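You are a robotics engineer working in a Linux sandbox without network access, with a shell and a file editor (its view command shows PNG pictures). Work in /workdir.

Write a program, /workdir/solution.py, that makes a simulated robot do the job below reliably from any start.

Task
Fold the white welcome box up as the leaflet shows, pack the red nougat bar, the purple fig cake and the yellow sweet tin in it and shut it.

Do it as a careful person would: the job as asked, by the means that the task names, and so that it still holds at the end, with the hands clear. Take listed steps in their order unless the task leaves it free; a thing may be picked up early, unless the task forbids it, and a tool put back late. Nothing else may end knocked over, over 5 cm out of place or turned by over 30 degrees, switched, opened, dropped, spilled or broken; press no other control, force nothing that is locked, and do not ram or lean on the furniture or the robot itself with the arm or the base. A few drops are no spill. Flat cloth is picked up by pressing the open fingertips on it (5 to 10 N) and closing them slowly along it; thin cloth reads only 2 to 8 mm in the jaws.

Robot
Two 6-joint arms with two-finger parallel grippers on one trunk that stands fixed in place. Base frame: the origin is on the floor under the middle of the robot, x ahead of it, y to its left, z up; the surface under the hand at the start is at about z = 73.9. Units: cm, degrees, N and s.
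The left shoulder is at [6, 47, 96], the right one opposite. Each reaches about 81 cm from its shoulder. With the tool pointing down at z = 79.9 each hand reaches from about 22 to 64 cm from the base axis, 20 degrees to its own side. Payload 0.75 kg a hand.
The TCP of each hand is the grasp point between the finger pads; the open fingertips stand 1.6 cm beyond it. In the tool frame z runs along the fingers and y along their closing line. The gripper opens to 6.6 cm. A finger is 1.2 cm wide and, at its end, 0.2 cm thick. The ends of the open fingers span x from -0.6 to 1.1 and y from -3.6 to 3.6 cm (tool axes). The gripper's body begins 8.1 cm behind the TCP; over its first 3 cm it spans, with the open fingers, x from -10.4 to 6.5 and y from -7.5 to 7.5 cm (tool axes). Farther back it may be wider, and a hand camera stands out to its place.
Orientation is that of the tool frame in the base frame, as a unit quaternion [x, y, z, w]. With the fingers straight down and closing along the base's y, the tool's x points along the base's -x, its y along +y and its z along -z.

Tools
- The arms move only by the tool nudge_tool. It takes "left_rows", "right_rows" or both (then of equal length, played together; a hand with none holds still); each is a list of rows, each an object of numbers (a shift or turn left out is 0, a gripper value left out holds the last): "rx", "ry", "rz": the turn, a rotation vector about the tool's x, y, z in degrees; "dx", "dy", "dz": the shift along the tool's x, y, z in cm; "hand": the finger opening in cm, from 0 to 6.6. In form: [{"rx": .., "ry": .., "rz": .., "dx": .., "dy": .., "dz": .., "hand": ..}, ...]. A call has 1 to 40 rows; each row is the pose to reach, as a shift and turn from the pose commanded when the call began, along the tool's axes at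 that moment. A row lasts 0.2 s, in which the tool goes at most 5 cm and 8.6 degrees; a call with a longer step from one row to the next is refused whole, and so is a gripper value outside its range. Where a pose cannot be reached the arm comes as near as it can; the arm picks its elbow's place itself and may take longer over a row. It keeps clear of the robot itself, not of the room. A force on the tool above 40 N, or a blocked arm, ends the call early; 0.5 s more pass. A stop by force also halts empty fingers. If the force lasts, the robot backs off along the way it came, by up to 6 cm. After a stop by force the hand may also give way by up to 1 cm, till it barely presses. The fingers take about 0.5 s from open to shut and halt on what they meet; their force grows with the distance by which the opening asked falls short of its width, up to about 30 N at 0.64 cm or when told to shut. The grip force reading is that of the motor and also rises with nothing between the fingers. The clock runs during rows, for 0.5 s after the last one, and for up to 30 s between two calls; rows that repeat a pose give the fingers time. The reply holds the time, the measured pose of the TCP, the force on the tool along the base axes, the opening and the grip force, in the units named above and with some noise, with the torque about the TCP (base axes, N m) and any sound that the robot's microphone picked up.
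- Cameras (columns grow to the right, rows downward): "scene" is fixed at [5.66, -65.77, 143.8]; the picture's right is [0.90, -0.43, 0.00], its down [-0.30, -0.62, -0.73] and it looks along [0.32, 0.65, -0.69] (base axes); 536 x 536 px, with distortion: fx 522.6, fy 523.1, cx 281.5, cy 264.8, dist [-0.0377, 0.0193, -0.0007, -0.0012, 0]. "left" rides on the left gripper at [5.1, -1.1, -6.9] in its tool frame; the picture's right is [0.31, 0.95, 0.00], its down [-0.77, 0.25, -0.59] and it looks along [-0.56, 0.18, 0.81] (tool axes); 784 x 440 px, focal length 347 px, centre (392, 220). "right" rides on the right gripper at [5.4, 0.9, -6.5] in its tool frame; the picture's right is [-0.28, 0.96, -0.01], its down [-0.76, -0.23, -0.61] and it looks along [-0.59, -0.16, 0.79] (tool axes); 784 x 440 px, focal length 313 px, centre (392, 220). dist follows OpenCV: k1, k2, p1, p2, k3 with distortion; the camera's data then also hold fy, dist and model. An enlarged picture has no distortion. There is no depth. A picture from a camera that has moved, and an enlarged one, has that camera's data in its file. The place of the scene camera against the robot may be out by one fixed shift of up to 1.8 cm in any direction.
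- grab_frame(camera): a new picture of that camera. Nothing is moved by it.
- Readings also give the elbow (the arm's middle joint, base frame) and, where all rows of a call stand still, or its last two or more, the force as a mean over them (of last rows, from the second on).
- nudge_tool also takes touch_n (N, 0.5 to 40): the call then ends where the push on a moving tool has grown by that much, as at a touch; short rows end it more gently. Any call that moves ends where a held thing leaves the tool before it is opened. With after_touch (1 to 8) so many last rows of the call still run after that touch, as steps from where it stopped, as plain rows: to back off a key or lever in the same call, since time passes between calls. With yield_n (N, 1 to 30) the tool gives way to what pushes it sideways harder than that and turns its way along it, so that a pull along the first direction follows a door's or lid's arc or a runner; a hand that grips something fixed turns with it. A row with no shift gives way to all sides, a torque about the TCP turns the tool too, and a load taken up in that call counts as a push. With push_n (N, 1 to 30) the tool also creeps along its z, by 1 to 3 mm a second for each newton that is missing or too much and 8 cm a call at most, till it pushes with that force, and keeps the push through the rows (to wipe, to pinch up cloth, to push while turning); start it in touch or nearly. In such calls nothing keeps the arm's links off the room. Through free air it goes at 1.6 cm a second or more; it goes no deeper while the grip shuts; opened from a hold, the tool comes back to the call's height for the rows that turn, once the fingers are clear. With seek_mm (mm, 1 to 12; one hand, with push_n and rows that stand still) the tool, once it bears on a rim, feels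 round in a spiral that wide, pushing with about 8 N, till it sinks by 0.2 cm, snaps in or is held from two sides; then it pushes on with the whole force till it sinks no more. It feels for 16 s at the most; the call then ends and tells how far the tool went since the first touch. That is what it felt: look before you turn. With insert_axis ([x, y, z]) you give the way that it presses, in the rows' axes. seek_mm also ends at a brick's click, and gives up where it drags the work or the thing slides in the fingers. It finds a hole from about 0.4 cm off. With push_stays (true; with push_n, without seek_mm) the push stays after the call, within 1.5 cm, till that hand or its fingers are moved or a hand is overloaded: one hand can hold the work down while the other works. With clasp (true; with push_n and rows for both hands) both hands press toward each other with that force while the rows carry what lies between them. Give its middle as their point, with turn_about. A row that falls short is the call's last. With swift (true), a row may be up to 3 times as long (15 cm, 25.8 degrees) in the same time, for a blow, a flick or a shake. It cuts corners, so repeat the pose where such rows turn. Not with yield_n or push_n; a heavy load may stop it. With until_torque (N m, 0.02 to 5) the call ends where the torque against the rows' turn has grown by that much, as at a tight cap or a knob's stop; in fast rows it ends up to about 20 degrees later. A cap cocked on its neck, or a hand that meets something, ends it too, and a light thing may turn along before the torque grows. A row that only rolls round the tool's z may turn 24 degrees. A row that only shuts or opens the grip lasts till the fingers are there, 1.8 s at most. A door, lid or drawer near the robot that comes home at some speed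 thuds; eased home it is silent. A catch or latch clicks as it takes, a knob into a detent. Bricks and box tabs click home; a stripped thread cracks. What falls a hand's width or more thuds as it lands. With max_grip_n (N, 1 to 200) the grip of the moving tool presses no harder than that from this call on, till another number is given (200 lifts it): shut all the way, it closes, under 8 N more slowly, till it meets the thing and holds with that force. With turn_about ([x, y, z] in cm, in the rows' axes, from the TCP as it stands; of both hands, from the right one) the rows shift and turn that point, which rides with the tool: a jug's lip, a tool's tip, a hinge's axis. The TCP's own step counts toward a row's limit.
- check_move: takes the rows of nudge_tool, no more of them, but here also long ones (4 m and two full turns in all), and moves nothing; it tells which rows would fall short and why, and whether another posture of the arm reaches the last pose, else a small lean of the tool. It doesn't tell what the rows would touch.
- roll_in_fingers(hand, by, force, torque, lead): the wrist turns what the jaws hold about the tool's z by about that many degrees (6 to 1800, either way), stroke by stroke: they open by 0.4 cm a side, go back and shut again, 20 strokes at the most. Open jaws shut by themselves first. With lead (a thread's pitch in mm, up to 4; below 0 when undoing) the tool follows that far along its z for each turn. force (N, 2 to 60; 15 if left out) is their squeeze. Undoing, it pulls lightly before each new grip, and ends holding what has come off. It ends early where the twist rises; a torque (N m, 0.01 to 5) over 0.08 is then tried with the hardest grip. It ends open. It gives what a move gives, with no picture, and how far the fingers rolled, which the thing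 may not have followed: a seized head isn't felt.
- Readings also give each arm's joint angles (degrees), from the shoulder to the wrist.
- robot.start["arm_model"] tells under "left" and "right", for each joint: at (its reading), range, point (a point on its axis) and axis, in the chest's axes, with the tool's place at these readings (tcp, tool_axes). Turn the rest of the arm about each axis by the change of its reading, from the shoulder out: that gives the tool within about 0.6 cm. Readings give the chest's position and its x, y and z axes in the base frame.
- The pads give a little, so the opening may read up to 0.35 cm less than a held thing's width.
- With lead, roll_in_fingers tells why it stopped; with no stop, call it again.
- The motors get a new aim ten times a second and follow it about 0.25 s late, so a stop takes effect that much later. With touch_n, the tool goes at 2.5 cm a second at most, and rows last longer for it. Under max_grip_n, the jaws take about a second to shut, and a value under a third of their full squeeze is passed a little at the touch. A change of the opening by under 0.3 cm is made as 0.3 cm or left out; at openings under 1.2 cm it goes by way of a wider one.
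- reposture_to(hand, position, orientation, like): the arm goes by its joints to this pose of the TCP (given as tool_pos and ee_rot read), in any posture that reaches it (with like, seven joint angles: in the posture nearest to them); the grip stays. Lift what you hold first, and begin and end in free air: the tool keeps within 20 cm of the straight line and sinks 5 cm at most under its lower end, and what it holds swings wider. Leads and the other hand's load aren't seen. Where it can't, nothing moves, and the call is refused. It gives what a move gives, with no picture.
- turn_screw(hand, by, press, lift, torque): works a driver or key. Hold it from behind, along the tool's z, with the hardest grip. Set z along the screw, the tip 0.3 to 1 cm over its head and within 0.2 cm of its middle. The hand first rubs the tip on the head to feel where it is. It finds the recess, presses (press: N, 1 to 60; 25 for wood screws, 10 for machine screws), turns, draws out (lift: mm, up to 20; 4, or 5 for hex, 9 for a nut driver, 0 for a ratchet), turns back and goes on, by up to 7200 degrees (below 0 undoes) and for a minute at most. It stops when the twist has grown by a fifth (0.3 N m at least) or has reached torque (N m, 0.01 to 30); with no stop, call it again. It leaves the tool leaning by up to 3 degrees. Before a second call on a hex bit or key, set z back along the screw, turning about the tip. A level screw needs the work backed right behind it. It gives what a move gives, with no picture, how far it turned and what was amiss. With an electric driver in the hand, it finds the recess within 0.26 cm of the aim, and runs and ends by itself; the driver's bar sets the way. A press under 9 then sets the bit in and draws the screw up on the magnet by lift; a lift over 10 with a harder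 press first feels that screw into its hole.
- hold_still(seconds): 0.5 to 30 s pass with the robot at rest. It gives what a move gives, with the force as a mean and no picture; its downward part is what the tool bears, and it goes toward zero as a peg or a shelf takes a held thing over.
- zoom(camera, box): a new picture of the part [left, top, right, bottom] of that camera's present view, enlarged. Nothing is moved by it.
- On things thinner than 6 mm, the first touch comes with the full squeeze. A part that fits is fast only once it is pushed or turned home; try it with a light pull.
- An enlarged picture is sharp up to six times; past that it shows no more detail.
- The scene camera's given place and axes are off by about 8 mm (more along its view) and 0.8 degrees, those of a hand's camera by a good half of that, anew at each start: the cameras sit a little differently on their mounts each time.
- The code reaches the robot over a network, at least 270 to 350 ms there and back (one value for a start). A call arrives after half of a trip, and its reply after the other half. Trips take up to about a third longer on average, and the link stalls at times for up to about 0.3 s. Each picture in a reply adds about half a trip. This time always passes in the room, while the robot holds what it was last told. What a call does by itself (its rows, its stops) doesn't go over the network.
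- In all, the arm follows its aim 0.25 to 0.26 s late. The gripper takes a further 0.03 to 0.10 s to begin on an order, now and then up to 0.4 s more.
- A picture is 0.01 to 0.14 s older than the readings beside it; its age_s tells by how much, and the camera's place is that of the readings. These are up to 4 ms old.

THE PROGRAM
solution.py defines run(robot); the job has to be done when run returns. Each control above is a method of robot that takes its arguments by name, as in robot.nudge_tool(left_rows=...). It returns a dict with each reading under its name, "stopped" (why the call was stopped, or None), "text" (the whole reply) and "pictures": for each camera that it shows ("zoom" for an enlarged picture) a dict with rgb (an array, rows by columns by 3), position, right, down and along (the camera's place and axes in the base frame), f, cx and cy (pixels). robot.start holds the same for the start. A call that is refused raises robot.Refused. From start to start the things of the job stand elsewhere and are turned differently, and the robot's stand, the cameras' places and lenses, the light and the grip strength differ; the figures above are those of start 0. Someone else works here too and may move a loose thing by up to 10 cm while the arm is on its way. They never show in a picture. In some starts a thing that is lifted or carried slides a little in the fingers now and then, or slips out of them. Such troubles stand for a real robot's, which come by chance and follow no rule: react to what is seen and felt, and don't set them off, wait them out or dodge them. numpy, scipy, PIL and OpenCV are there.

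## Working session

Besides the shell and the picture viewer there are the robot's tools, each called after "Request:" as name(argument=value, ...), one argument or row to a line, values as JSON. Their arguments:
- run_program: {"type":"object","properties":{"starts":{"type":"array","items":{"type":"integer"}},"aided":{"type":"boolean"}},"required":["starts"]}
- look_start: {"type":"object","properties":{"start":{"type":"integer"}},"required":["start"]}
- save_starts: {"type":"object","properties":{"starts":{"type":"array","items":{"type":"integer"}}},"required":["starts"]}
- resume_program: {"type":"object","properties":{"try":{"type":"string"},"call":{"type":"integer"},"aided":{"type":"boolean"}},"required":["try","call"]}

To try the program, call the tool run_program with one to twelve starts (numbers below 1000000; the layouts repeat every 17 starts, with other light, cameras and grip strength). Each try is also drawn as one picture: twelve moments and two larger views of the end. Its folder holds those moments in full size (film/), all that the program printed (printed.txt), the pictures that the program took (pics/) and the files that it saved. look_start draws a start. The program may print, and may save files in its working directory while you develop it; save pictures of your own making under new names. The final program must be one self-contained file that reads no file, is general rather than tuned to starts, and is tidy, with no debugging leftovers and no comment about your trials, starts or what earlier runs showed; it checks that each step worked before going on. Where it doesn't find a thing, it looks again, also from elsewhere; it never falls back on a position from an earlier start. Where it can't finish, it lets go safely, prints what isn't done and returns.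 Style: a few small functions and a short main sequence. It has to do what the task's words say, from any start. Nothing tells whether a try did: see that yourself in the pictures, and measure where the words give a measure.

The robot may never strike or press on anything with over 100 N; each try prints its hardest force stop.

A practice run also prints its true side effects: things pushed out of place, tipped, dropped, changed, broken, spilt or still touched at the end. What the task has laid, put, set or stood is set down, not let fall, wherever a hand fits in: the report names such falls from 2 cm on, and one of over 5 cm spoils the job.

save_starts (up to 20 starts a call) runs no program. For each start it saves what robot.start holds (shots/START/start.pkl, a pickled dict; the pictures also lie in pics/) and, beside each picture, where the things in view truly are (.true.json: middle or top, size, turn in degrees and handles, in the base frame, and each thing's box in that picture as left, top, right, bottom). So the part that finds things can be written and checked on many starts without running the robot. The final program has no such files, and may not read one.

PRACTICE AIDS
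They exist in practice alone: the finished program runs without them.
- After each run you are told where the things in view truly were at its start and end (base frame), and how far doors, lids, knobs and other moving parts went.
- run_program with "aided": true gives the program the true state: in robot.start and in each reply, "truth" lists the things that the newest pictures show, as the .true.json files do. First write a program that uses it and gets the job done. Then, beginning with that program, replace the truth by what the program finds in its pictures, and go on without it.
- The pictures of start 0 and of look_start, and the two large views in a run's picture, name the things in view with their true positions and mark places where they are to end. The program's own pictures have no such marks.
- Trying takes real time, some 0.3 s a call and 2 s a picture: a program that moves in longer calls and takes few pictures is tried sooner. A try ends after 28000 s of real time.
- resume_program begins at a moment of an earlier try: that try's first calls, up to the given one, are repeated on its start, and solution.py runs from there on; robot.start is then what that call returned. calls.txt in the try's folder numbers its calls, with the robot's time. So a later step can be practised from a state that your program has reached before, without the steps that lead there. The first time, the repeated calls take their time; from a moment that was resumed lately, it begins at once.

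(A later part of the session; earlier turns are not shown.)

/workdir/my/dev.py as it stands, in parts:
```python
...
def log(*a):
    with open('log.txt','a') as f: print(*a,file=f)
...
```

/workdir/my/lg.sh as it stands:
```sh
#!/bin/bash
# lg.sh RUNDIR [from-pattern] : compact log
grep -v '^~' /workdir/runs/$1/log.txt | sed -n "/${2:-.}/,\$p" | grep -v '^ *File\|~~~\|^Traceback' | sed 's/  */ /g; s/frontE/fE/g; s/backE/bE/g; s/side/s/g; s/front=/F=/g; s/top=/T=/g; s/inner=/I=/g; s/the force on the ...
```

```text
start 110: the program ran to its end; ended at 1603 s after 656 calls; force stops 0; side effects: none; picture: runs/074_start110/film.png
truly, at the start (base frame, cm): white welcome box middle [42.2, -15.2, 73.4], turned 146.0 degrees; red nougat bar middle [35.0, 7.5, 74.2], turned 68.0 degrees; white welcome box inside top [42.1, -15.3, 73.6], turned 146.0 degrees; purple fig cake middle [44.7, 17.9, 74.3], turned 172.0 degrees; yellow sweet tin middle [44.7, 10.7, 74.3], turned -64.0 degrees; white welcome box right front ear middle [39.7, 0.1, 73.4], turned to -0.0 degrees (shut 90.0, open 0.0); white welcome box right side middle [33.4, -9.1, 73.4], turned to 0.0 degrees (shut 90.0, open 0.0); white welcome box right back ear middle [27.1, -18.4, 73.4], turned to 0.0 degrees (shut 90.0, open 0.0); white welcome box inner wall middle [51.8, -1.2, 73.4], turned to -0.0 degrees (shut 90.0, open 0.0); white welcome box wall top middle [50.2, -3.5, 73.4], turned to -0.0 degrees (shut 90.0, open 0.0); white welcome box back wall middle [35.9, -24.5, 73.4], turned to -0.0 degrees (shut 90.0, open 0.0); white welcome box front wall middle [48.6, -5.9, 73.4], turned to -0.0 degrees (shut 90.0, open 0.0); tennis ball middle [64.0, 20.6, 77.0], turned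 125.0 degrees; white welcome box right lid wing middle [21.7, -28.1, 73.4], turned to 0.0 degrees (shut 90.0, open 0.0); white welcome box left side middle [51.1, -21.3, 73.4], turned to -0.0 degrees (shut 90.0, open 0.0); blue trinket dish middle [64.0, 20.6, 74.3], turned -55.0 degrees
truly, at the end (base frame, cm): white welcome box middle [39.4, -16.5, 73.4], turned -169.0 degrees; red nougat bar middle [32.1, -3.8, 74.2], turned -178.0 degrees; white welcome box inside top [39.4, -16.7, 73.6], turned -169.0 degrees; purple fig cake middle [41.7, 31.4, 74.3], turned -180.0 degrees; yellow sweet tin middle [41.1, 39.4, 74.3], turned -36.0 degrees; white welcome box right lid wing middle [35.9, -37.1, 81.9], turned to 97.6 degrees (shut 90.0, open 0.0); white welcome box lid flap middle [44.7, -43.5, 86.2], turned to 52.2 degrees (shut 90.0, open 0.0); white welcome box lid middle [43.3, -36.3, 80.1], turned to -1.0 degrees (shut 90.0, open 0.0); white welcome box left lid wing middle [50.5, -34.2, 81.9], turned to 98.0 degrees (shut 90.0, open 0.0); white welcome box right back ear middle [35.9, -25.9, 75.9], turned to 86.8 degrees (shut 90.0, open 0.0); white welcome box back wall middle [41.5, -27.2, 74.7], turned to 30.8 degrees (shut 90.0, open 0.0); white welcome box left back ear middle [46.3, -23.8, 76.0], turned to 88.0 degrees (shut 90.0, open 0.0); white welcome box right side middle [31.4, -18.1, 76.0], turned to 91.0 degrees (shut 90.0, open 0.0); white welcome box left side middle [47.4, -15.0, 76.0], turned to 89.0 degrees (shut 90.0, open 0.0); white welcome box wall top middle [37.8, -8.4, 78.6], turned to 75.7 degrees (shut 90.0, open 0.0); white welcome box right front ear middle [32.7, -9.4, 75.9], turned to 89.6 degrees (shut 90.0, open 0.0)
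truly, parts that move: white welcome box right front ear turns from 90 (shut) to 0 (open) degrees: -0 at the start, -2.4 to 160.8 on the way, 89.6 at the end; white welcome box right side turns from 90 (shut) to 0 (open) degrees: 0 at the start, -0.1 to 135.7 on the way, 91 at the end; white welcome box right back ear turns from 90 (shut) to 0 (open) degrees: 0 at the start, -2.3 to 159.7 on the way, 86.8 at the end; white welcome box inner wall turns from 90 (shut) to 0 (open) degrees: -0 at the start, -0 to 119.7 on the way, 103.2 at the end; white welcome box wall top turns from 90 (shut) to 0 (open) degrees: -0 at the start, -0 to 88.8 on the way, 75.7 at the end; white welcome box back wall turns from 90 (shut) to 0 (open) degrees: -0 at the start, -9.3 to 90.5 on the way, 30.8 at the end; white welcome box front wall turns from 90 (shut) to 0 (open) degrees: -0 at the start, -0 to 90.6 on the way, 89.6 at the end; white welcome box right lid wing turns from 90 (shut) to 0 (open) degrees: 0 at the start, 0 to 172 on the way, 97.6 at the end

start 113: the program ran to its end; ended at 1634 s after 655 calls; force stops 0; side effects: none; picture: runs/074_start113/film.png
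truly, at the start (base frame, cm): white welcome box middle [31.9, -5.5, 73.7], turned -180.0 degrees; red nougat bar middle [23.4, 24.8, 74.5], turned -79.0 degrees; white welcome box inside top [31.9, -5.7, 73.9], turned -180.0 degrees; purple fig cake middle [32.1, 43.4, 74.6], turned -91.0 degrees; yellow sweet tin middle [33.0, 29.5, 74.6], turned 93.0 degrees; white welcome box left side middle [42.6, -5.5, 73.7], turned to -0.0 degrees (shut 90.0, open 0.0); white welcome box front wall middle [31.9, 5.7, 73.7], turned to -0.0 degrees (shut 90.0, open 0.0); white welcome box left front ear middle [42.6, 5.7, 73.7], turned to -0.0 degrees (shut 90.0, open 0.0); white welcome box wall top middle [31.9, 8.6, 73.7], turned to -0.0 degrees (shut 90.0, open 0.0); white welcome box back wall middle [31.9, -16.8, 73.7], turned to -0.0 degrees (shut 90.0, open 0.0); white welcome box right side middle [21.2, -5.5, 73.7], turned to -0.0 degrees (shut 90.0, open 0.0); white welcome box left back ear middle [42.6, -16.7, 73.7], turned to 0.0 degrees (shut 90.0, open 0.0); white welcome box inner wall middle [31.9, 11.4, 73.7], turned to -0.0 degrees (shut 90.0, open 0.0); tennis ball middle [55.2, 31.5, 77.3], turned 118.0 degrees; white welcome box right front ear middle [21.2, 5.7, 73.7], turned to -0.0 degrees (shut 90.0, open 0.0); white welcome box right back ear middle [21.2, -16.7, 73.7], turned to 0.0 degrees (shut 90.0, open 0.0)
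truly, at the end (base frame, cm): white welcome box middle [36.9, 1.8, 73.7], turned 180.0 degrees; white welcome box wall top middle [36.9, 10.1, 78.9], turned to 85.5 degrees (shut 90.0, open 0.0); white welcome box front wall middle [36.9, 10.5, 76.3], turned to 89.5 degrees (shut 90.0, open 0.0); white welcome box inner wall middle [36.9, 9.7, 76.4], turned to 93.6 degrees (shut 90.0, open 0.0); white welcome box lid middle [36.9, 1.1, 78.5], turned to 94.6 degrees (shut 90.0, open 0.0); white welcome box right side middle [28.8, 1.8, 76.3], turned to 90.3 degrees (shut 90.0, open 0.0); white welcome box right lid wing middle [29.4, 1.4, 76.5], turned to 97.2 degrees (shut 90.0, open 0.0); white welcome box left side middle [45.1, 1.7, 76.3], turned to 89.7 degrees (shut 90.0, open 0.0); tennis ball middle [55.2, 31.5, 77.3], turned 118.0 degrees; white welcome box back wall middle [36.8, -7.0, 76.3], turned to 87.7 degrees (shut 90.0, open 0.0); blue trinket dish middle [55.2, 31.5, 74.6], turned -62.0 degrees; box leaflet middle [68.8, -12.6, 86.8], turned -78.0 degrees
truly, parts that move: white welcome box left side turns from 90 (shut) to 0 (open) degrees: -0 at the start, -0.1 to 136.4 on the way, 89.7 at the end; white welcome box front wall turns from 90 (shut) to 0 (open) degrees: -0 at the start, -0 to 90.6 on the way, 89.5 at the end; white welcome box left front ear turns from 90 (shut) to 0 (open) degrees: -0 at the start, -3.7 to 163.5 on the way, 89.6 at the end; white welcome box wall top turns from 90 (shut) to 0 (open) degrees: -0 at the start, -0.1 to 97.1 on the way, 85.5 at the end; white welcome box back wall turns from 90 (shut) to 0 (open) degrees: -0 at the start, -9.1 to 90.5 on the way, 87.7 at the end; white welcome box right side turns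 from 90 (shut) to 0 (open) degrees: -0 at the start, -0.1 to 127.9 on the way, 90.3 at the end; white welcome box left back ear turns from 90 (shut) to 0 (open) degrees: 0 at the start, -3.3 to 161.4 on the way, 89.6 at the end; white welcome box inner wall turns from 90 (shut) to 0 (open) degrees: -0 at the start, -0 to 99.6 on the way, 93.6 at the end

start 112: the program ran to its end; ended at 1857 s after 752 calls; force stops 0; side effects: none; picture: runs/074_start112/film.png
truly, at the start (base frame, cm): white welcome box middle [46.7, -20.4, 73.4], turned -174.0 degrees; red nougat bar middle [31.2, 22.2, 74.2], turned 84.0 degrees; white welcome box inside top [46.7, -20.5, 73.6], turned -174.0 degrees; purple fig cake middle [36.8, 7.0, 74.3], turned 56.0 degrees; yellow sweet tin middle [47.2, 4.3, 74.3], turned 115.0 degrees; white welcome box right front ear middle [34.9, -10.3, 73.4], turned to -0.0 degrees (shut 90.0, open 0.0); white welcome box right side middle [36.0, -21.5, 73.4], turned to -0.0 degrees (shut 90.0, open 0.0); white welcome box front wall middle [45.6, -9.2, 73.4], turned to -0.0 degrees (shut 90.0, open 0.0); white welcome box wall top middle [45.3, -6.3, 73.4], turned to -0.0 degrees (shut 90.0, open 0.0); white welcome box inner wall middle [45.0, -3.5, 73.4], turned to -0.0 degrees (shut 90.0, open 0.0); white welcome box right back ear middle [37.2, -32.6, 73.4], turned to 0.0 degrees (shut 90.0, open 0.0); white welcome box back wall middle [47.9, -31.5, 73.4], turned to -0.0 degrees (shut 90.0, open 0.0); tennis ball middle [55.6, 26.6, 77.0], turned 52.0 degrees; white welcome box left front ear middle [56.2, -8.1, 73.4], turned to -0.0 degrees (shut 90.0, open 0.0); white welcome box left side middle [57.4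, -19.3, 73.4], turned to -0.0 degrees (shut 90.0, open 0.0); blue trinket dish middle [55.6, 26.6, 74.3], turned -128.0 degrees
truly, at the end (base frame, cm): white welcome box middle [35.9, 2.3, 73.4], turned -178.0 degrees; white welcome box wall top middle [35.7, 10.6, 78.6], turned to 82.0 degrees (shut 90.0, open 0.0); white welcome box front wall middle [35.7, 10.9, 76.0], turned to 89.5 degrees (shut 90.0, open 0.0); white welcome box inner wall middle [35.7, 10.2, 76.1], turned to 97.2 degrees (shut 90.0, open 0.0); white welcome box lid middle [36.0, 1.6, 78.2], turned to 94.6 degrees (shut 90.0, open 0.0); white welcome box right side middle [27.8, 2.0, 76.0], turned to 89.8 degrees (shut 90.0, open 0.0); white welcome box right lid wing middle [28.5, 1.6, 76.2], turned to 98.2 degrees (shut 90.0, open 0.0); white welcome box left lid wing middle [43.4, 2.0, 76.2], turned to 97.2 degrees (shut 90.0, open 0.0); white welcome box left side middle [44.1, 2.5, 76.0], turned to 89.7 degrees (shut 90.0, open 0.0); tennis ball middle [55.6, 26.6, 77.0], turned 52.0 degrees; blue trinket dish middle [55.6, 26.6, 74.3], turned -128.0 degrees; white welcome box back wall middle [36.2, -6.5, 76.0], turned to 87.7 degrees (shut 90.0, open 0.0)
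truly, parts that move: white welcome box right front ear turns from 90 (shut) to 0 (open) degrees: -0 at the start, -10.7 to 167.5 on the way, 89.6 at the end; white welcome box right side turns from 90 (shut) to 0 (open) degrees: -0 at the start, -0.1 to 139.8 on the way, 89.8 at the end; white welcome box front wall turns from 90 (shut) to 0 (open) degrees: -0 at the start, -0.1 to 90.6 on the way, 89.5 at the end; white welcome box wall top turns from 90 (shut) to 0 (open) degrees: -0 at the start, -0 to 90.1 on the way, 82 at the end; white welcome box inner wall turns from 90 (shut) to 0 (open) degrees: -0 at the start, -0 to 110.7 on the way, 97.2 at the end; white welcome box right back ear turns from 90 (shut) to 0 (open) degrees: 0 at the start, -12.8 to 161.6 on the way, 89.5 at the end; white welcome box back wall turns from 90 (shut) to 0 (open) degrees: -0 at the start, -9.9 to 90.5 on the way, 87.7 at the end; white welcome box left front ear turns from 90 (shut) to 0 (open) degrees: -0 at the start, -9 to 162.5 on the way, 89.6 at the end

start 103: the program ran to its end; ended at 1725 s after 685 calls; force stops 1, the hardest at 40 N; side effects: none; picture: runs/074_start103/film.png
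truly, at the start (base frame, cm): white welcome box middle [40.7, -24.0, 73.3], turned 162.0 degrees; red nougat bar middle [38.0, 25.9, 74.1], turned -131.0 degrees; white welcome box inside top [40.7, -24.1, 73.4], turned 162.0 degrees; purple fig cake middle [44.0, 9.7, 74.1], turned 175.0 degrees; yellow sweet tin middle [32.3, 7.5, 74.1], turned 10.0 degrees; white welcome box right front ear middle [33.9, -10.0, 73.3], turned to -0.0 degrees (shut 90.0, open 0.0); white welcome box inner wall middle [45.8, -7.8, 73.3], turned to -0.0 degrees (shut 90.0, open 0.0); white welcome box right side middle [30.5, -20.8, 73.3], turned to -0.0 degrees (shut 90.0, open 0.0); white welcome box wall top middle [45.0, -10.5, 73.3], turned to -0.0 degrees (shut 90.0, open 0.0); tennis ball middle [60.6, 10.1, 76.8], turned 108.0 degrees; white welcome box front wall middle [44.1, -13.3, 73.3], turned to -0.0 degrees (shut 90.0, open 0.0); white welcome box right back ear middle [27.1, -31.4, 73.3], turned to 0.0 degrees (shut 90.0, open 0.0); white welcome box back wall middle [37.3, -34.7, 73.3], turned to -0.0 degrees (shut 90.0, open 0.0); blue trinket dish middle [60.6, 10.1, 74.1], turned -72.0 degrees; white welcome box left side middle [50.9, -27.2, 73.3], turned to -0.0 degrees (shut 90.0, open 0.0); white welcome box left front ear middle [54.3, -16.5, 73.3], turned to -0.0 degrees (shut 90.0, open 0.0)
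truly, at the end (base frame, cm): white welcome box middle [36.4, 1.8, 73.3], turned -178.0 degrees; white welcome box wall top middle [36.2, 10.2, 78.4], turned to 85.1 degrees (shut 90.0, open 0.0); white welcome box front wall middle [36.2, 10.5, 75.8], turned to 89.5 degrees (shut 90.0, open 0.0); white welcome box inner wall middle [36.2, 9.8, 75.9], turned to 94.1 degrees (shut 90.0, open 0.0); white welcome box lid middle [36.5, 1.1, 78.0], turned to 94.6 degrees (shut 90.0, open 0.0); white welcome box right side middle [28.3, 1.6, 75.8], turned to 90.0 degrees (shut 90.0, open 0.0); white welcome box right lid wing middle [29.0, 1.1, 76.1], turned to 96.9 degrees (shut 90.0, open 0.0); white welcome box left lid wing middle [43.9, 1.5, 76.1], turned to 98.0 degrees (shut 90.0, open 0.0); white welcome box left side middle [44.6, 2.0, 75.8], turned to 89.7 degrees (shut 90.0, open 0.0); white welcome box back wall middle [36.7, -7.0, 75.8], turned to 87.7 degrees (shut 90.0, open 0.0); tennis ball middle [60.6, 10.1, 76.8], turned 108.0 degrees; blue trinket dish middle [60.6, 10.1, 74.1], turned -72.0 degrees; box leaflet middle [73.9, -24.2, 86.4], turned -84.0 degrees
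truly, parts that move: white welcome box right front ear turns from 90 (shut) to 0 (open) degrees: -0 at the start, -19.2 to 161.9 on the way, 89.6 at the end; white welcome box inner wall turns from 90 (shut) to 0 (open) degrees: -0 at the start, -0 to 106.5 on the way, 94.1 at the end; white welcome box right side turns from 90 (shut) to 0 (open) degrees: -0 at the start, -0 to 143.5 on the way, 90 at the end; white welcome box wall top turns from 90 (shut) to 0 (open) degrees: -0 at the start, -0.1 to 97.4 on the way, 85.1 at the end; white welcome box front wall turns from 90 (shut) to 0 (open) degrees: -0 at the start, -0.3 to 90.5 on the way, 89.5 at the end; white welcome box right back ear turns from 90 (shut) to 0 (open) degrees: 0 at the start, -20.5 to 160.9 on the way, 89.5 at the end; white welcome box back wall turns from 90 (shut) to 0 (open) degrees: -0 at the start, -9.2 to 90.5 on the way, 87.7 at the end; white welcome box left side turns from 90 (shut) to 0 (open) degrees: -0 at the start, -0.1 to 141.4 on the way, 89.7 at the end

start 107: the program ran to its end; ended at 1702 s after 684 calls; force stops 0; side effects: none; picture: runs/074_start107/film.png
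truly, at the start (base frame, cm): white welcome box middle [44.4, -16.1, 74.3], turned -173.0 degrees; red nougat bar middle [28.2, 9.2, 75.1], turned -108.0 degrees; white welcome box inside top [44.4, -16.3, 74.5], turned -173.0 degrees; purple fig cake middle [44.3, 10.0, 75.2], turned 17.0 degrees; yellow sweet tin middle [34.8, 9.1, 75.2], turned -111.0 degrees; tennis ball middle [57.0, 15.3, 77.9], turned 20.0 degrees; white welcome box inner wall middle [42.3, 0.7, 74.3], turned to -0.0 degrees (shut 90.0, open 0.0); blue trinket dish middle [57.0, 15.3, 75.2], turned -160.0 degrees; white welcome box right front ear middle [32.4, -6.3, 74.3], turned to -0.0 degrees (shut 90.0, open 0.0); white welcome box right side middle [33.8, -17.5, 74.3], turned to -0.0 degrees (shut 90.0, open 0.0); white welcome box wall top middle [42.7, -2.1, 74.3], turned to -0.0 degrees (shut 90.0, open 0.0); white welcome box front wall middle [43.0, -5.0, 74.3], turned to -0.0 degrees (shut 90.0, open 0.0); white welcome box right back ear middle [35.2, -28.6, 74.3], turned to 0.0 degrees (shut 90.0, open 0.0); white welcome box left front ear middle [53.6, -3.7, 74.3], turned to -0.0 degrees (shut 90.0, open 0.0); white welcome box back wall middle [45.8, -27.3, 74.3], turned to -0.0 degrees (shut 90.0, open 0.0); white welcome box left side middle [55.0, -14.8, 74.3], turned to -0.0 degrees (shut 90.0, open 0.0)
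truly, at the end (base frame, cm): white welcome box wall top middle [36.0, 10.9, 79.5], turned to 85.0 degrees (shut 90.0, open 0.0); white welcome box front wall middle [35.9, 11.2, 76.9], turned to 89.5 degrees (shut 90.0, open 0.0); white welcome box inner wall middle [36.0, 10.5, 77.0], turned to 94.2 degrees (shut 90.0, open 0.0); white welcome box lid flap middle [36.0, 10.1, 76.7], turned to 85.1 degrees (shut 90.0, open 0.0); white welcome box lid middle [36.2, 1.8, 79.1], turned to 94.6 degrees (shut 90.0, open 0.0); white welcome box right side middle [28.1, 2.3, 76.9], turned to 89.9 degrees (shut 90.0, open 0.0); white welcome box right lid wing middle [28.8, 1.9, 77.1], turned to 98.2 degrees (shut 90.0, open 0.0); white welcome box left lid wing middle [43.7, 2.3, 77.1], turned to 97.3 degrees (shut 90.0, open 0.0); white welcome box left side middle [44.4, 2.8, 76.9], turned to 89.6 degrees (shut 90.0, open 0.0); tennis ball middle [57.0, 15.3, 77.9], turned 20.0 degrees; blue trinket dish middle [57.0, 15.3, 75.2], turned -160.0 degrees; white welcome box back wall middle [36.5, -6.2, 76.9], turned to 87.7 degrees (shut 90.0, open 0.0); box leaflet middle [74.0, -15.5, 87.5], turned -93.0 degrees
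truly, parts that move: white welcome box inner wall turns from 90 (shut) to 0 (open) degrees: -0 at the start, -0 to 108.7 on the way, 94.2 at the end; white welcome box right front ear turns from 90 (shut) to 0 (open) degrees: -0 at the start, -1.3 to 161.8 on the way, 89.6 at the end; white welcome box right side turns from 90 (shut) to 0 (open) degrees: -0 at the start, -0.1 to 132.4 on the way, 89.9 at the end; white welcome box wall top turns from 90 (shut) to 0 (open) degrees: -0 at the start, -0 to 96.3 on the way, 85 at the end; white welcome box front wall turns from 90 (shut) to 0 (open) degrees: -0 at the start, -0.2 to 90.6 on the way, 89.5 at the end; white welcome box right back ear turns from 90 (shut) to 0 (open) degrees: 0 at the start, 0 to 156.7 on the way, 89.5 at the end; white welcome box left front ear turns from 90 (shut) to 0 (open) degrees: -0 at the start, -9.3 to 161.3 on the way, 89.6 at the end; white welcome box back wall turns from 90 (shut) to 0 (open) degrees: -0 at the start, -8.7 to 90.5 on the way, 87.7 at the end

start 104: the program ran to its end; ended at 1041 s after 425 calls; force stops 2, the hardest at 40 N; side effects: none; picture: runs/074_start104/film.png
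truly, at the start (base frame, cm): white welcome box middle [43.4, -11.7, 73.5], turned 155.0 degrees; red nougat bar middle [33.3, 12.5, 74.3], turned -111.0 degrees; white welcome box inside top [43.3, -11.8, 73.7], turned 155.0 degrees; purple fig cake middle [47.6, 21.5, 74.4], turned 66.0 degrees; yellow sweet tin middle [40.0, 11.4, 74.4], turned 51.0 degrees; white welcome box right side middle [33.7, -7.2, 73.5], turned to -0.0 degrees (shut 90.0, open 0.0); white welcome box right back ear middle [29.0, -17.3, 73.5], turned to 0.0 degrees (shut 90.0, open 0.0); white welcome box right front ear middle [38.4, 3.1, 73.5], turned to -0.0 degrees (shut 90.0, open 0.0); white welcome box back wall middle [38.7, -21.8, 73.5], turned to -0.0 degrees (shut 90.0, open 0.0); white welcome box front wall middle [48.1, -1.5, 73.5], turned to -0.0 degrees (shut 90.0, open 0.0); white welcome box right lid wing middle [25.3, -27.8, 73.5], turned to 0.0 degrees (shut 90.0, open 0.0); white welcome box wall top middle [49.3, 1.2, 73.5], turned to -0.0 degrees (shut 90.0, open 0.0); white welcome box inner wall middle [50.5, 3.7, 73.5], turned to -0.0 degrees (shut 90.0, open 0.0); white welcome box lid middle [34.2, -31.6, 73.5], turned to 0.0 degrees (shut 90.0, open 0.0); white welcome box left side middle [53.1, -16.1, 73.5], turned to -0.0 degrees (shut 90.0, open 0.0); white welcome box left back ear middle [48.4, -26.3, 73.5], turned to 0.0 degrees (shut 90.0, open 0.0)
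truly, at the end (base frame, cm): white welcome box middle [40.7, -15.1, 73.6], turned -179.0 degrees; red nougat bar middle [32.6, 32.4, 74.3], turned -90.0 degrees; white welcome box inside top [40.7, -15.3, 73.7], turned -179.0 degrees; purple fig cake middle [40.1, 31.6, 74.4], turned 60.0 degrees; yellow sweet tin middle [37.8, 41.1, 74.4], turned 86.0 degrees; white welcome box right back ear middle [33.3, -25.0, 77.0], turned to 59.2 degrees (shut 90.0, open 0.0); white welcome box right front ear middle [31.0, -4.0, 75.7], turned to 0.2 degrees (shut 90.0, open 0.0); white welcome box lid middle [41.0, -37.1, 73.5], turned to 0.0 degrees (shut 90.0, open 0.0); white welcome box right lid wing middle [31.3, -37.5, 73.6], turned to 1.2 degrees (shut 90.0, open 0.0); white welcome box inner wall middle [40.5, 1.8, 73.6], turned to 0.1 degrees (shut 90.0, open 0.0); white welcome box back wall middle [40.8, -26.4, 73.5], turned to -0.0 degrees (shut 90.0, open 0.0); white welcome box wall top middle [40.6, -1.0, 73.6], turned to 0.2 degrees (shut 90.0, open 0.0); white welcome box left back ear middle [49.6, -26.2, 76.0], turned to -1.7 degrees (shut 90.0, open 0.0); white welcome box front wall middle [40.6, -3.9, 73.6], turned to 0.6 degrees (shut 90.0, open 0.0); white welcome box lid flap middle [41.1, -47.3, 73.6], turned to 0.3 degrees (shut 90.0, open 0.0); white welcome box left lid wing middle [50.6, -37.3, 73.6], turned to 0.5 degrees (shut 90.0, open 0.0)
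truly, parts that move: white welcome box right side turns from 90 (shut) to 0 (open) degrees: -0 at the start, -0.2 to 96.5 on the way, 55.9 at the end; white welcome box right back ear turns from 90 (shut) to 0 (open) degrees: 0 at the start, 0 to 127.7 on the way, 59.2 at the end; white welcome box right front ear turns from 90 (shut) to 0 (open) degrees: -0 at the start, -0 to 1.3 on the way, 0.2 at the end; white welcome box back wall turns from 90 (shut) to 0 (open) degrees: -0 at the start, -10 to 4 on the way, -0 at the end; white welcome box front wall turns from 90 (shut) to 0 (open) degrees: -0 at the start, -0.3 to 2.2 on the way, 0.6 at the end; white welcome box right lid wing turns from 90 (shut) to 0 (open) degrees: 0 at the start, 0 to 1.3 on the way, 1.2 at the end; white welcome box wall top turns from 90 (shut) to 0 (open) degrees: -0 at the start, -0.1 to 0.7 on the way, 0.2 at the end; white welcome box inner wall turns from 90 (shut) to 0 (open) degrees: -0 at the start, -0 to 0.3 on the way, 0.1 at the end

start 105: the program ran to its end; ended at 1748 s after 680 calls; force stops 0; side effects: none; picture: runs/074_start105/film.png
truly, at the start (base frame, cm): white welcome box middle [31.2, -18.4, 73.7], turned 170.0 degrees; red nougat bar middle [22.5, 12.9, 74.5], turned 67.0 degrees; white welcome box inside top [31.2, -18.6, 73.9], turned 170.0 degrees; purple fig cake middle [37.6, 10.1, 74.6], turned 109.0 degrees; yellow sweet tin middle [40.5, 21.8, 74.6], turned 32.0 degrees; white welcome box left side middle [41.7, -20.3, 73.7], turned to -0.0 degrees (shut 90.0, open 0.0); white welcome box left front ear middle [43.7, -9.3, 73.7], turned to -0.0 degrees (shut 90.0, open 0.0); white welcome box front wall middle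 [33.2, -7.4, 73.7], turned to -0.0 degrees (shut 90.0, open 0.0); white welcome box left back ear middle [39.7, -31.3, 73.7], turned to 0.0 degrees (shut 90.0, open 0.0); white welcome box back wall middle [29.2, -29.4, 73.7], turned to -0.0 degrees (shut 90.0, open 0.0); box leaflet middle [59.2, -30.4, 86.8], turned -93.0 degrees; white welcome box wall top middle [33.7, -4.5, 73.7], turned to -0.0 degrees (shut 90.0, open 0.0); white welcome box right side middle [20.6, -16.5, 73.7], turned to -0.0 degrees (shut 90.0, open 0.0); white welcome box inner wall middle [34.2, -1.7, 73.7], turned to -0.0 degrees (shut 90.0, open 0.0); white welcome box right back ear middle [18.6, -27.5, 73.7], turned to 0.0 degrees (shut 90.0, open 0.0); tennis ball middle [50.6, 12.6, 77.3], turned 104.0 degrees
truly, at the end (base frame, cm): white welcome box wall top middle [35.8, 10.1, 78.8], turned to 87.5 degrees (shut 90.0, open 0.0); white welcome box front wall middle [35.8, 10.4, 76.3], turned to 89.4 degrees (shut 90.0, open 0.0); white welcome box inner wall middle [35.8, 9.7, 76.3], turned to 91.7 degrees (shut 90.0, open 0.0); white welcome box lid middle [36.0, 1.0, 78.5], turned to 94.6 degrees (shut 90.0, open 0.0); white welcome box right side middle [27.8, 1.6, 76.3], turned to 89.6 degrees (shut 90.0, open 0.0); white welcome box right lid wing middle [28.5, 1.2, 76.5], turned to 97.6 degrees (shut 90.0, open 0.0); tennis ball middle [50.6, 12.6, 77.3], turned 104.0 degrees; box leaflet middle [59.6, -30.4, 86.8], turned -92.0 degrees; white welcome box left lid wing middle [43.5, 1.4, 76.5], turned to 96.4 degrees (shut 90.0, open 0.0); white welcome box left side middle [44.1, 1.9, 76.3], turned to 89.7 degrees (shut 90.0, open 0.0); blue trinket dish middle [50.6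, 12.6, 74.6], turned -76.0 degrees; white welcome box back wall middle [36.1, -7.0, 76.3], turned to 87.7 degrees (shut 90.0, open 0.0)
truly, parts that move: white welcome box left side turns from 90 (shut) to 0 (open) degrees: -0 at the start, -0 to 140.9 on the way, 89.7 at the end; white welcome box left front ear turns from 90 (shut) to 0 (open) degrees: -0 at the start, -13.6 to 163.6 on the way, 89.6 at the end; white welcome box front wall turns from 90 (shut) to 0 (open) degrees: -0 at the start, -0.3 to 90.5 on the way, 89.4 at the end; white welcome box left back ear turns from 90 (shut) to 0 (open) degrees: 0 at the start, -15.4 to 161 on the way, 89.5 at the end; white welcome box back wall turns from 90 (shut) to 0 (open) degrees: -0 at the start, -8.8 to 90.5 on the way, 87.7 at the end; white welcome box wall top turns from 90 (shut) to 0 (open) degrees: -0 at the start, -0.1 to 97.1 on the way, 87.5 at the end; white welcome box right side turns from 90 (shut) to 0 (open) degrees: -0 at the start, -0.1 to 140.3 on the way, 89.6 at the end; white welcome box inner wall turns from 90 (shut) to 0 (open) degrees: -0 at the start, -0 to 100 on the way, 91.7 at the end

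start 111: the program ran to its end; ended at 1640 s after 675 calls; force stops 0; side effects: none; picture: runs/074_start111/film.png
truly, at the start (base frame, cm): white welcome box middle [38.2, -10.7, 73.4], turned -153.0 degrees; red nougat bar middle [28.1, 28.4, 74.2], turned -92.0 degrees; white welcome box inside top [38.3, -10.8, 73.5], turned -153.0 degrees; purple fig cake middle [33.6, 17.0, 74.2], turned -64.0 degrees; yellow sweet tin middle [55.9, 16.6, 74.2], turned 165.0 degrees; tennis ball middle [53.4, 31.9, 76.9], turned 104.0 degrees; white welcome box right front ear middle [23.5, -5.6, 73.4], turned to -0.0 degrees (shut 90.0, open 0.0); white welcome box right side middle [28.7, -15.6, 73.4], turned to -0.0 degrees (shut 90.0, open 0.0); white welcome box front wall middle [33.0, -0.7, 73.4], turned to -0.0 degrees (shut 90.0, open 0.0); white welcome box wall top middle [31.7, 1.9, 73.4], turned to -0.0 degrees (shut 90.0, open 0.0); white welcome box inner wall middle [30.4, 4.4, 73.4], turned to -0.0 degrees (shut 90.0, open 0.0); blue trinket dish middle [53.4, 31.9, 74.2], turned -76.0 degrees; white welcome box left front ear middle [42.5, 4.2, 73.4], turned to -0.0 degrees (shut 90.0, open 0.0); white welcome box right back ear middle [33.9, -25.5, 73.4], turned to 0.0 degrees (shut 90.0, open 0.0); white welcome box back wall middle [43.4, -20.6, 73.4], turned to -0.0 degrees (shut 90.0, open 0.0); white welcome box left side middle [47.7, -5.7, 73.4], turned to -0.0 degrees (shut 90.0, open 0.0)
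truly, at the end (base frame, cm): white welcome box middle [33.7, -3.3, 73.4], turned 177.0 degrees; red nougat bar middle [37.3, 32.1, 74.2], turned -90.0 degrees; white welcome box inside top [33.7, -3.5, 73.5], turned 177.0 degrees; purple fig cake middle [29.0, 31.2, 74.2], turned -60.0 degrees; yellow sweet tin middle [30.9, 40.1, 74.2], turned 174.0 degrees; white welcome box wall top middle [34.4, 8.5, 77.7], turned to 35.0 degrees (shut 90.0, open 0.0); white welcome box inner wall middle [34.2, 6.2, 79.0], turned to 70.9 degrees (shut 90.0, open 0.0); white welcome box lid middle [32.5, -25.2, 73.4], turned to 0.0 degrees (shut 90.0, open 0.0); white welcome box front wall middle [34.3, 6.9, 75.4], turned to 51.9 degrees (shut 90.0, open 0.0); white welcome box right front ear middle [28.1, 5.5, 76.6], turned to 86.5 degrees (shut 90.0, open 0.0); white welcome box left back ear middle [39.1, -12.2, 76.4], turned to 85.7 degrees (shut 90.0, open 0.0); white welcome box left lid wing middle [42.2, -26.1, 73.4], turned to 0.6 degrees (shut 90.0, open 0.0); white welcome box left front ear middle [40.0, 4.8, 76.4], turned to 87.8 degrees (shut 90.0, open 0.0); white welcome box back wall middle [33.1, -14.5, 73.4], turned to -0.0 degrees (shut 90.0, open 0.0); white welcome box right back ear middle [27.1, -11.4, 76.6], turned to 87.3 degrees (shut 90.0, open 0.0); white welcome box right lid wing middle [22.8, -25.0, 73.4], turned to 1.1 degrees (shut 90.0, open 0.0)
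truly, parts that move: white welcome box right front ear turns from 90 (shut) to 0 (open) degrees: -0 at the start, -1.3 to 162 on the way, 86.5 at the end; white welcome box right side turns from 90 (shut) to 0 (open) degrees: -0 at the start, -0 to 132.8 on the way, 73.8 at the end; white welcome box front wall turns from 90 (shut) to 0 (open) degrees: -0 at the start, -0 to 90.5 on the way, 51.9 at the end; white welcome box wall top turns from 90 (shut) to 0 (open) degrees: -0 at the start, -0.1 to 68.1 on the way, 35 at the end; white welcome box inner wall turns from 90 (shut) to 0 (open) degrees: -0 at the start, -0 to 120.1 on the way, 70.9 at the end; white welcome box left front ear turns from 90 (shut) to 0 (open) degrees: -0 at the start, -10.9 to 162.3 on the way, 87.8 at the end; white welcome box right back ear turns from 90 (shut) to 0 (open) degrees: 0 at the start, 0 to 163.1 on the way, 87.3 at the end; white welcome box back wall turns from 90 (shut) to 0 (open) degrees: -0 at the start, -0.7 to 5.4 on the way, -0 at the end

start 109: the program ran to its end; ended at 1754 s after 699 calls; force stops 0; side effects: none; picture: runs/074_start109/film.png
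truly, at the start (base frame, cm): white welcome box middle [34.7, -16.9, 75.0], turned -158.0 degrees; red nougat bar middle [26.5, 24.7, 75.8], turned -54.0 degrees; white welcome box inside top [34.8, -17.1, 75.1], turned -158.0 degrees; purple fig cake middle [46.5, 24.4, 75.8], turned 109.0 degrees; yellow sweet tin middle [42.1, 12.3, 75.8], turned 78.0 degrees; white welcome box front wall middle [30.6, -6.5, 75.0], turned to -0.0 degrees (shut 90.0, open 0.0); white welcome box wall top middle [29.5, -3.8, 75.0], turned to -0.0 degrees (shut 90.0, open 0.0); white welcome box right side middle [24.8, -20.9, 75.0], turned to 0.0 degrees (shut 90.0, open 0.0); white welcome box left side middle [44.7, -13.0, 75.0], turned to -0.0 degrees (shut 90.0, open 0.0); white welcome box inner wall middle [28.5, -1.2, 75.0], turned to -0.0 degrees (shut 90.0, open 0.0); white welcome box left front ear middle [40.5, -2.5, 75.0], turned to -0.0 degrees (shut 90.0, open 0.0); white welcome box back wall middle [38.9, -27.4, 75.0], turned to -0.0 degrees (shut 90.0, open 0.0); white welcome box right back ear middle [28.9, -31.3, 75.0], turned to 0.0 degrees (shut 90.0, open 0.0); white welcome box left back ear middle [48.8, -23.4, 75.0], turned to 0.0 degrees (shut 90.0, open 0.0); white welcome box lid middle [42.8, -37.3, 75.0], turned to 0.0 degrees (shut 90.0, open 0.0); white welcome box right lid wing middle [33.9, -41.2, 75.0], turned to 0.0 degrees (shut 90.0, open 0.0)
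truly, at the end (base frame, cm): white welcome box middle [36.3, 2.8, 75.0], turned -178.0 degrees; white welcome box wall top middle [35.9, 11.2, 80.1], turned to 87.4 degrees (shut 90.0, open 0.0); white welcome box front wall middle [35.9, 11.5, 77.6], turned to 89.4 degrees (shut 90.0, open 0.0); white welcome box lid middle [36.3, 2.1, 79.8], turned to 94.6 degrees (shut 90.0, open 0.0); white welcome box right side middle [28.1, 2.5, 77.6], turned to 89.6 degrees (shut 90.0, open 0.0); white welcome box right lid wing middle [28.9, 2.1, 77.8], turned to 97.8 degrees (shut 90.0, open 0.0); white welcome box left side middle [44.4, 3.1, 77.6], turned to 89.6 degrees (shut 90.0, open 0.0); white welcome box back wall middle [36.6, -5.9, 77.6], turned to 87.7 degrees (shut 90.0, open 0.0); tennis ball middle [62.9, 21.1, 78.5], turned 116.0 degrees; blue trinket dish middle [62.9, 21.1, 75.8], turned -64.0 degrees; box leaflet middle [72.8, -15.0, 88.1], turned -80.0 degrees
truly, parts that move: white welcome box front wall turns from 90 (shut) to 0 (open) degrees: -0 at the start, -0 to 90.6 on the way, 89.4 at the end; white welcome box wall top turns from 90 (shut) to 0 (open) degrees: -0 at the start, -0.1 to 97.2 on the way, 87.4 at the end; white welcome box right side turns from 90 (shut) to 0 (open) degrees: 0 at the start, -0.2 to 130.7 on the way, 89.6 at the end; white welcome box left side turns from 90 (shut) to 0 (open) degrees: -0 at the start, -0.1 to 137.1 on the way, 89.6 at the end; white welcome box inner wall turns from 90 (shut) to 0 (open) degrees: -0 at the start, -0 to 106.2 on the way, 91.8 at the end; white welcome box left front ear turns from 90 (shut) to 0 (open) degrees: -0 at the start, -6.7 to 162.1 on the way, 89.6 at the end; white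 welcome box back wall turns from 90 (shut) to 0 (open) degrees: -0 at the start, -9.3 to 90.5 on the way, 87.7 at the end; white welcome box right back ear turns from 90 (shut) to 0 (open) degrees: 0 at the start, 0 to 162.5 on the way, 89.5 at the end
```

```bash
cd /workdir; for r in 108 110; do grep -A14 'CHECKPOINT 5' runs/074_start$r/log.txt | grep -v '~  sweet' | cut -c1-150;  W=110 my/lg.sh 074_start$r 'packed' | tail -13; done; grep -h MOVED runs/074*/log.txt
```

```text
CHECKPOINT 5 call 596 time 1469.2
  see #602 0.72 [37.3  -0.49] 1.7 err [ 0.4 -0.2] 
~grip red nougat bar 0 0 0 4.2 0
take red nougat bar [36.32 35.75] [-0.06 -0.16 -0.12] -> [33.2  -4.21]
gripped 3.75 3.3 [-0.22 -0.08 -0.18]
packed red nougat bar 4.7
  see #614 0.16 [36.05 -1.01] 7.3 err [-3.1 16.1] 
  see #614 0.43 [ 39.74 -17.65] 11.8 err [ 0.5 -0.5] 
PS[i-1][1](rig,box); checkpoint(i,(rig,box))
    ~~~~~~~~~~~~~^^^^^^^^^
packed red nougat bar 4.7
 see #614 0.16 [36.05 -1.01] 7.3 err [-3.1 16.1] 
 see #614 0.43 [39.74 -17.65] 11.8 err [0.5 -0.5] 
PS[i-1][1](rig,box); checkpoint(i,(rig,box))
 pack_sweet(rig, box, sweet)
 repeat(rig, stroke, packed, 8, f'the {sweet.name} is not in its place in the box')
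 stroke()
 move_sweet(rig, sweet, [box.T @ sweet.berth])
 take, put = plan_grip(arm, sweet, goals)
 raise Failed(f'the {sweet.name} is out of reach')
<run_path>.Failed: the red nougat bar is out of reach

CHECKPOINT 5 call 636 time 1550.4
  see #640 0.56 [37.18 -0.4 ] 1.3 err [ 0.7 -0.5] top=92/76 inner=92/103 wing-=108/98
~grip red nougat bar 0 0 0 4.2 0
take red nougat bar [34.75 32.38] [ 0.02 -0.32 -0.2 ] -> [33.06 -4.1 ]
gripped 3.75 2.9 [-0.02 -0.   -0.1 ]
packed red nougat bar 4.25
  see #652 0.15 [37.43 -1.73] 10.3 err [-2.  14.8] top=92/76 wing-=108/98
  see #652 0.15 [ 36.7 -14.3] -14.5 err [-2.7  2.2] top=92/76 wing-=108/98
  see #654 0.15 [36.4  -1.01] 15.7 err [-3.  15.5] top=92/76 wing-=108/98
  see #654 0.11 [ 36.55 -14.14] -23.4 err [-2.9  2.4] top=92/76 wing-=108/98
 see #656 0.18 [36.3 -1.3] 13.4 err [-3.1 15.2] T=92/76 wing-=108/98
 see #656 0.17 [35.72 -12.75] -23.6 err [-3.7 3.7] T=92/76 wing-=108/98
ion.py", line 1622, in run
 try: main(SPY)
 stages(robot,0,7)
 STEPS[i-1][1](rig,box); checkpoint(i,(rig,box))
 pack_sweet(rig, box, sweet)
 repeat(rig, stroke, packed, 8, f'the {sweet.name} is not in its place in the box')
 stroke()
 look(rig, box, ['left'])
 raise Failed('the box cannot be made out')
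<run_path>.Failed: the box cannot be made out

   !! MOVED box leaflet 218 [59.2, -30.4, 86.8] 439 [59.6, -30.4, 86.8]
   !! MOVED box leaflet 234 [59.0, -24.4, 86.8] 354 [59.8, -24.4, 86.8]
```

```bash
cd /workdir && cat > my/s1.sh <<'E'
for d in runs/$1_start*; do echo -n "${d#runs/}: "; grep -v '^~' $d/log.txt | sed -n '/CHECKPOINT 0/,/CHECKPOINT 1/p;/CHECKPOINT 3/,/CHECKPOINT 4/p' | grep '^prise\|^over\|stopped.*passed its' | sed 's/prise back ear\(.\).* w \([0-9.]*\) .*=\([0-9-]*\)/E\1\3/; s/prise side\(.\).* w \([0-9.]*\) \([0-9.]*\) .*=\([0-9-]*\)/P\4(\2)/; s/prise \(wing\)\?\([^ ]*\).* w \([0-9.]*\) \([0-9.]*\) .*=\([0-9-]*\)/W\2\5/; s/over .*=\([0-9]*\).*/O\1/; s/.*passed its.*/40N/' | tr '\n' ' '; echo; done
E
bash my/s1.sh 074; W=110 my/lg.sh 074_start104 'prise back ear-' | head -40
```

```text
074_start103: E+55 P56(4.98) P77(4.26) O125 O141 E-56 P58(5.01) P90(4.28) O130 O144 W+4 W+79 O147 Wflap79 O104 W-82 40N 40N O172 O172 
074_start104: E+55 P54(4.81) P78(4.37) O119 O141 40N E-49 E-78 E-128 P64(4.18) P92(4.25) O96 O96 O94 40N 40N O95 O96 O96 O96 O96 
074_start105: E+52 P49(4.54) P70(4.54) O120 O141 E-54 P57(4.98) P87(4.3) O125 O115 O140 W+70 O132 Wflap79 O99 W-81 O148 O172 O172 
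074_start107: E+54 P50(4.5) P72(4.5) O126 O139 E-54 P57(4.93) P88(4.28) O132 W+2 W+72 O134 Wflap80 O102 W-82 O154 O172 O172 
074_start108: E+53 P54(4.8) P84(4.41) O119 O139 E-54 P56(4.95) P90(4.26) O126 O141 W+5 W+74 O126 Wflap81 O99 W-89 O148 O172 O172 
074_start109: E+53 P48(4.52) P82(4.47) O125 O137 E-54 P57(5.1) P89(4.23) O126 O131 W+69 O127 Wflap80 O105 W-81 O153 O172 O172 
074_start110: E+52 P52(4.68) P73(4.47) O120 O140 E-54 P58(5.07) P93(4.2) O129 O136 W+0 W+70 O114 O142 Wflap72 O100 W-93 O149 O172 O172 
074_start111: E+54 P54(4.75) P86(4.36) O125 O140 E-54 P58(5.11) P91(4.28) O133 
074_start112: E+52 P46(4.52) P51(4.6) P77(4.58) O116 O108 O125 O141 E-71 P77(4.99) O118 O140 W+60 W+89 O143 Wflap82 O100 W-82 O151 O172 O172 
074_start113: E+52 P47(4.51) P73(4.67) O118 O136 E-54 P56(4.99) P89(4.29) O128 O120 W+55 W+85 O139 Wflap80 O101 W-82 O148 O172 O172 
074_start115: E+52 P-1(1.55) P52(4.42) P78(4.55) O117 O136 E-54 P54(5.02) P86(4.36) O124 O124 O141 W+69 O126 Wflap79 O97 W-80 O146 O172 O172 
074_start116: E+52 P48(4.51) P80(4.46) O120 O138 E-54 P56(4.97) P88(4.32) O124 O115 O142 W+70 O125 Wflap80 O103 W-83 O149 O172 O172 
prise back ear- [-0.05 0.07 0.03] w 5.66 8.9 bE-=49
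 see #256 0.95 [37.19 -13.5] -0.9 err [-0. -0.6] s-=-0 bE-=-3/23
prise back ear- [-0.12 -0.07 0.01] w 4.85 4.3 bE-=78
 see #266 0.95 [37.07 -12.83] -0.8 err [-0. -0.6] s-=0 bE-=-3/38
prise back ear- [-0.07 0.06 0.01] w 1.48 0.5 bE-=128
 see #276 0.95 [37.06 -14.37] -1.6 err [-0. -0.7] s-=-0 bE-=30/70
prise s- [-0.11 0.03 0.06] w 4.18 6.1 s-=64
 see #284 0.94 [36.71 -14.26] -5.8 err [-0.1 -0.6] s-=28 bE-=-3/69
 see #294 0.80 [37.66 -13.71] -1.7 err [-0. -0.4] bE-=-3/69
prise s- [-0.15 0.03 0.01] w 4.25 0.1 s-=92
 see #302 0.92 [38.06 -14.14] -3.6 err [-0. -0.5] s-=48 bE-=-3/69
 see #308 0.92 [36.98 -15.47] -3.4 err [-0. -0.6] bE-=-3/69
over s- 135 s-=96 2.63 [-10.6, -7.8, 26.6]
 see #315 0.88 [39.73 -15.62] -2.9 err [-0.1 -0.6] s-=55 bE-=0/67
 see #321 0.92 [37.4 -15.74] -2.7 err [-0.1 -0.6] bE-=0/67
over s- 135 s-=96 2.63 [-13.6, -10.6, 26.0]
 see #328 0.92 [40.62 -15.77] -2.3 err [-0.1 -0.7] s-=56 bE-=48/66
 see #334 0.92 [37.47 -15.67] -2.1 err [-0.1 -0.6] bE-=48/66
over s- 150 s-=94 2.63 [-1.9, 2.2, 28.6]
 see #341 0.92 [40.64 -15.57] -2.8 err [-0.2 -0.7] s-=56 bE-=48/65
 see #347 0.92 [37.61 -15.7] -2.6 err [-0.1 -0.6] bE-=48/65
 !! 350 stopped in row 13 (right hand): 40N
 !! STOPPED 
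 overfold(rig, box, s, 4.5, 5.15, -sign, 135 if box.folds[s] < 55 else 150)
 see #356 0.90 [40.29 -15.8] -5.7 err [-0.1 -0.6] s-=56 bE-=-0/65
 see #366 0.78 [37.64 -15.14] -1.7 err [-0.1 -0.4] bE-=-0/65
over s- 150 s-=95 2.55 [0.2, 4.1, 29.3]
 see #373 0.90 [40.73 -15.09] -1.7 err [-0.2 -0.7] s-=56 bE-=48/64
 see #379 0.92 [37.33 -15.7] -1.4 err [-0.1 -0.6] bE-=48/64
over s- 150 s-=96 2.55 [0.2, 3.6, 28.7]
 see #386 0.92 [40.45 -15.69] -2.1 err [-0.2 -0.7] s-=56 bE-=48/63
 see #392 0.92 [37.61 -15.63] -1.9 err [-0.1 -0.6] bE-=48/63
over s- 150 s-=96 2.52 [-1.0, 2.1, 29.5]
 see #399 0.92 [40.76 -15.43] -1.3 err [-0.1 -0.6] s-=57 bE-=48/61
 see #405 0.92 [37.37 -15.57] -0.9 err [-0.1 -0.6] bE-=48/61
over s- 150 s-=96 2.48 [-4.5, -2.4, 30.4]
 see #412 0.91 [40.6 -15.35] -0.2 err [-0.1 -0.7] s-=57 bE-=48/60
 see #418 0.93 [37.38 -15.8] 0.2 err [-0.1 -0.6] bE-=48/60
over s- 150 s-=96 2.44 [-0.3, 1.6, 29.0]
 see #425 0.91 [40.61 -15.77] 0.6 err [-0.1 -0.7] s-=57 bE-=48/59
```

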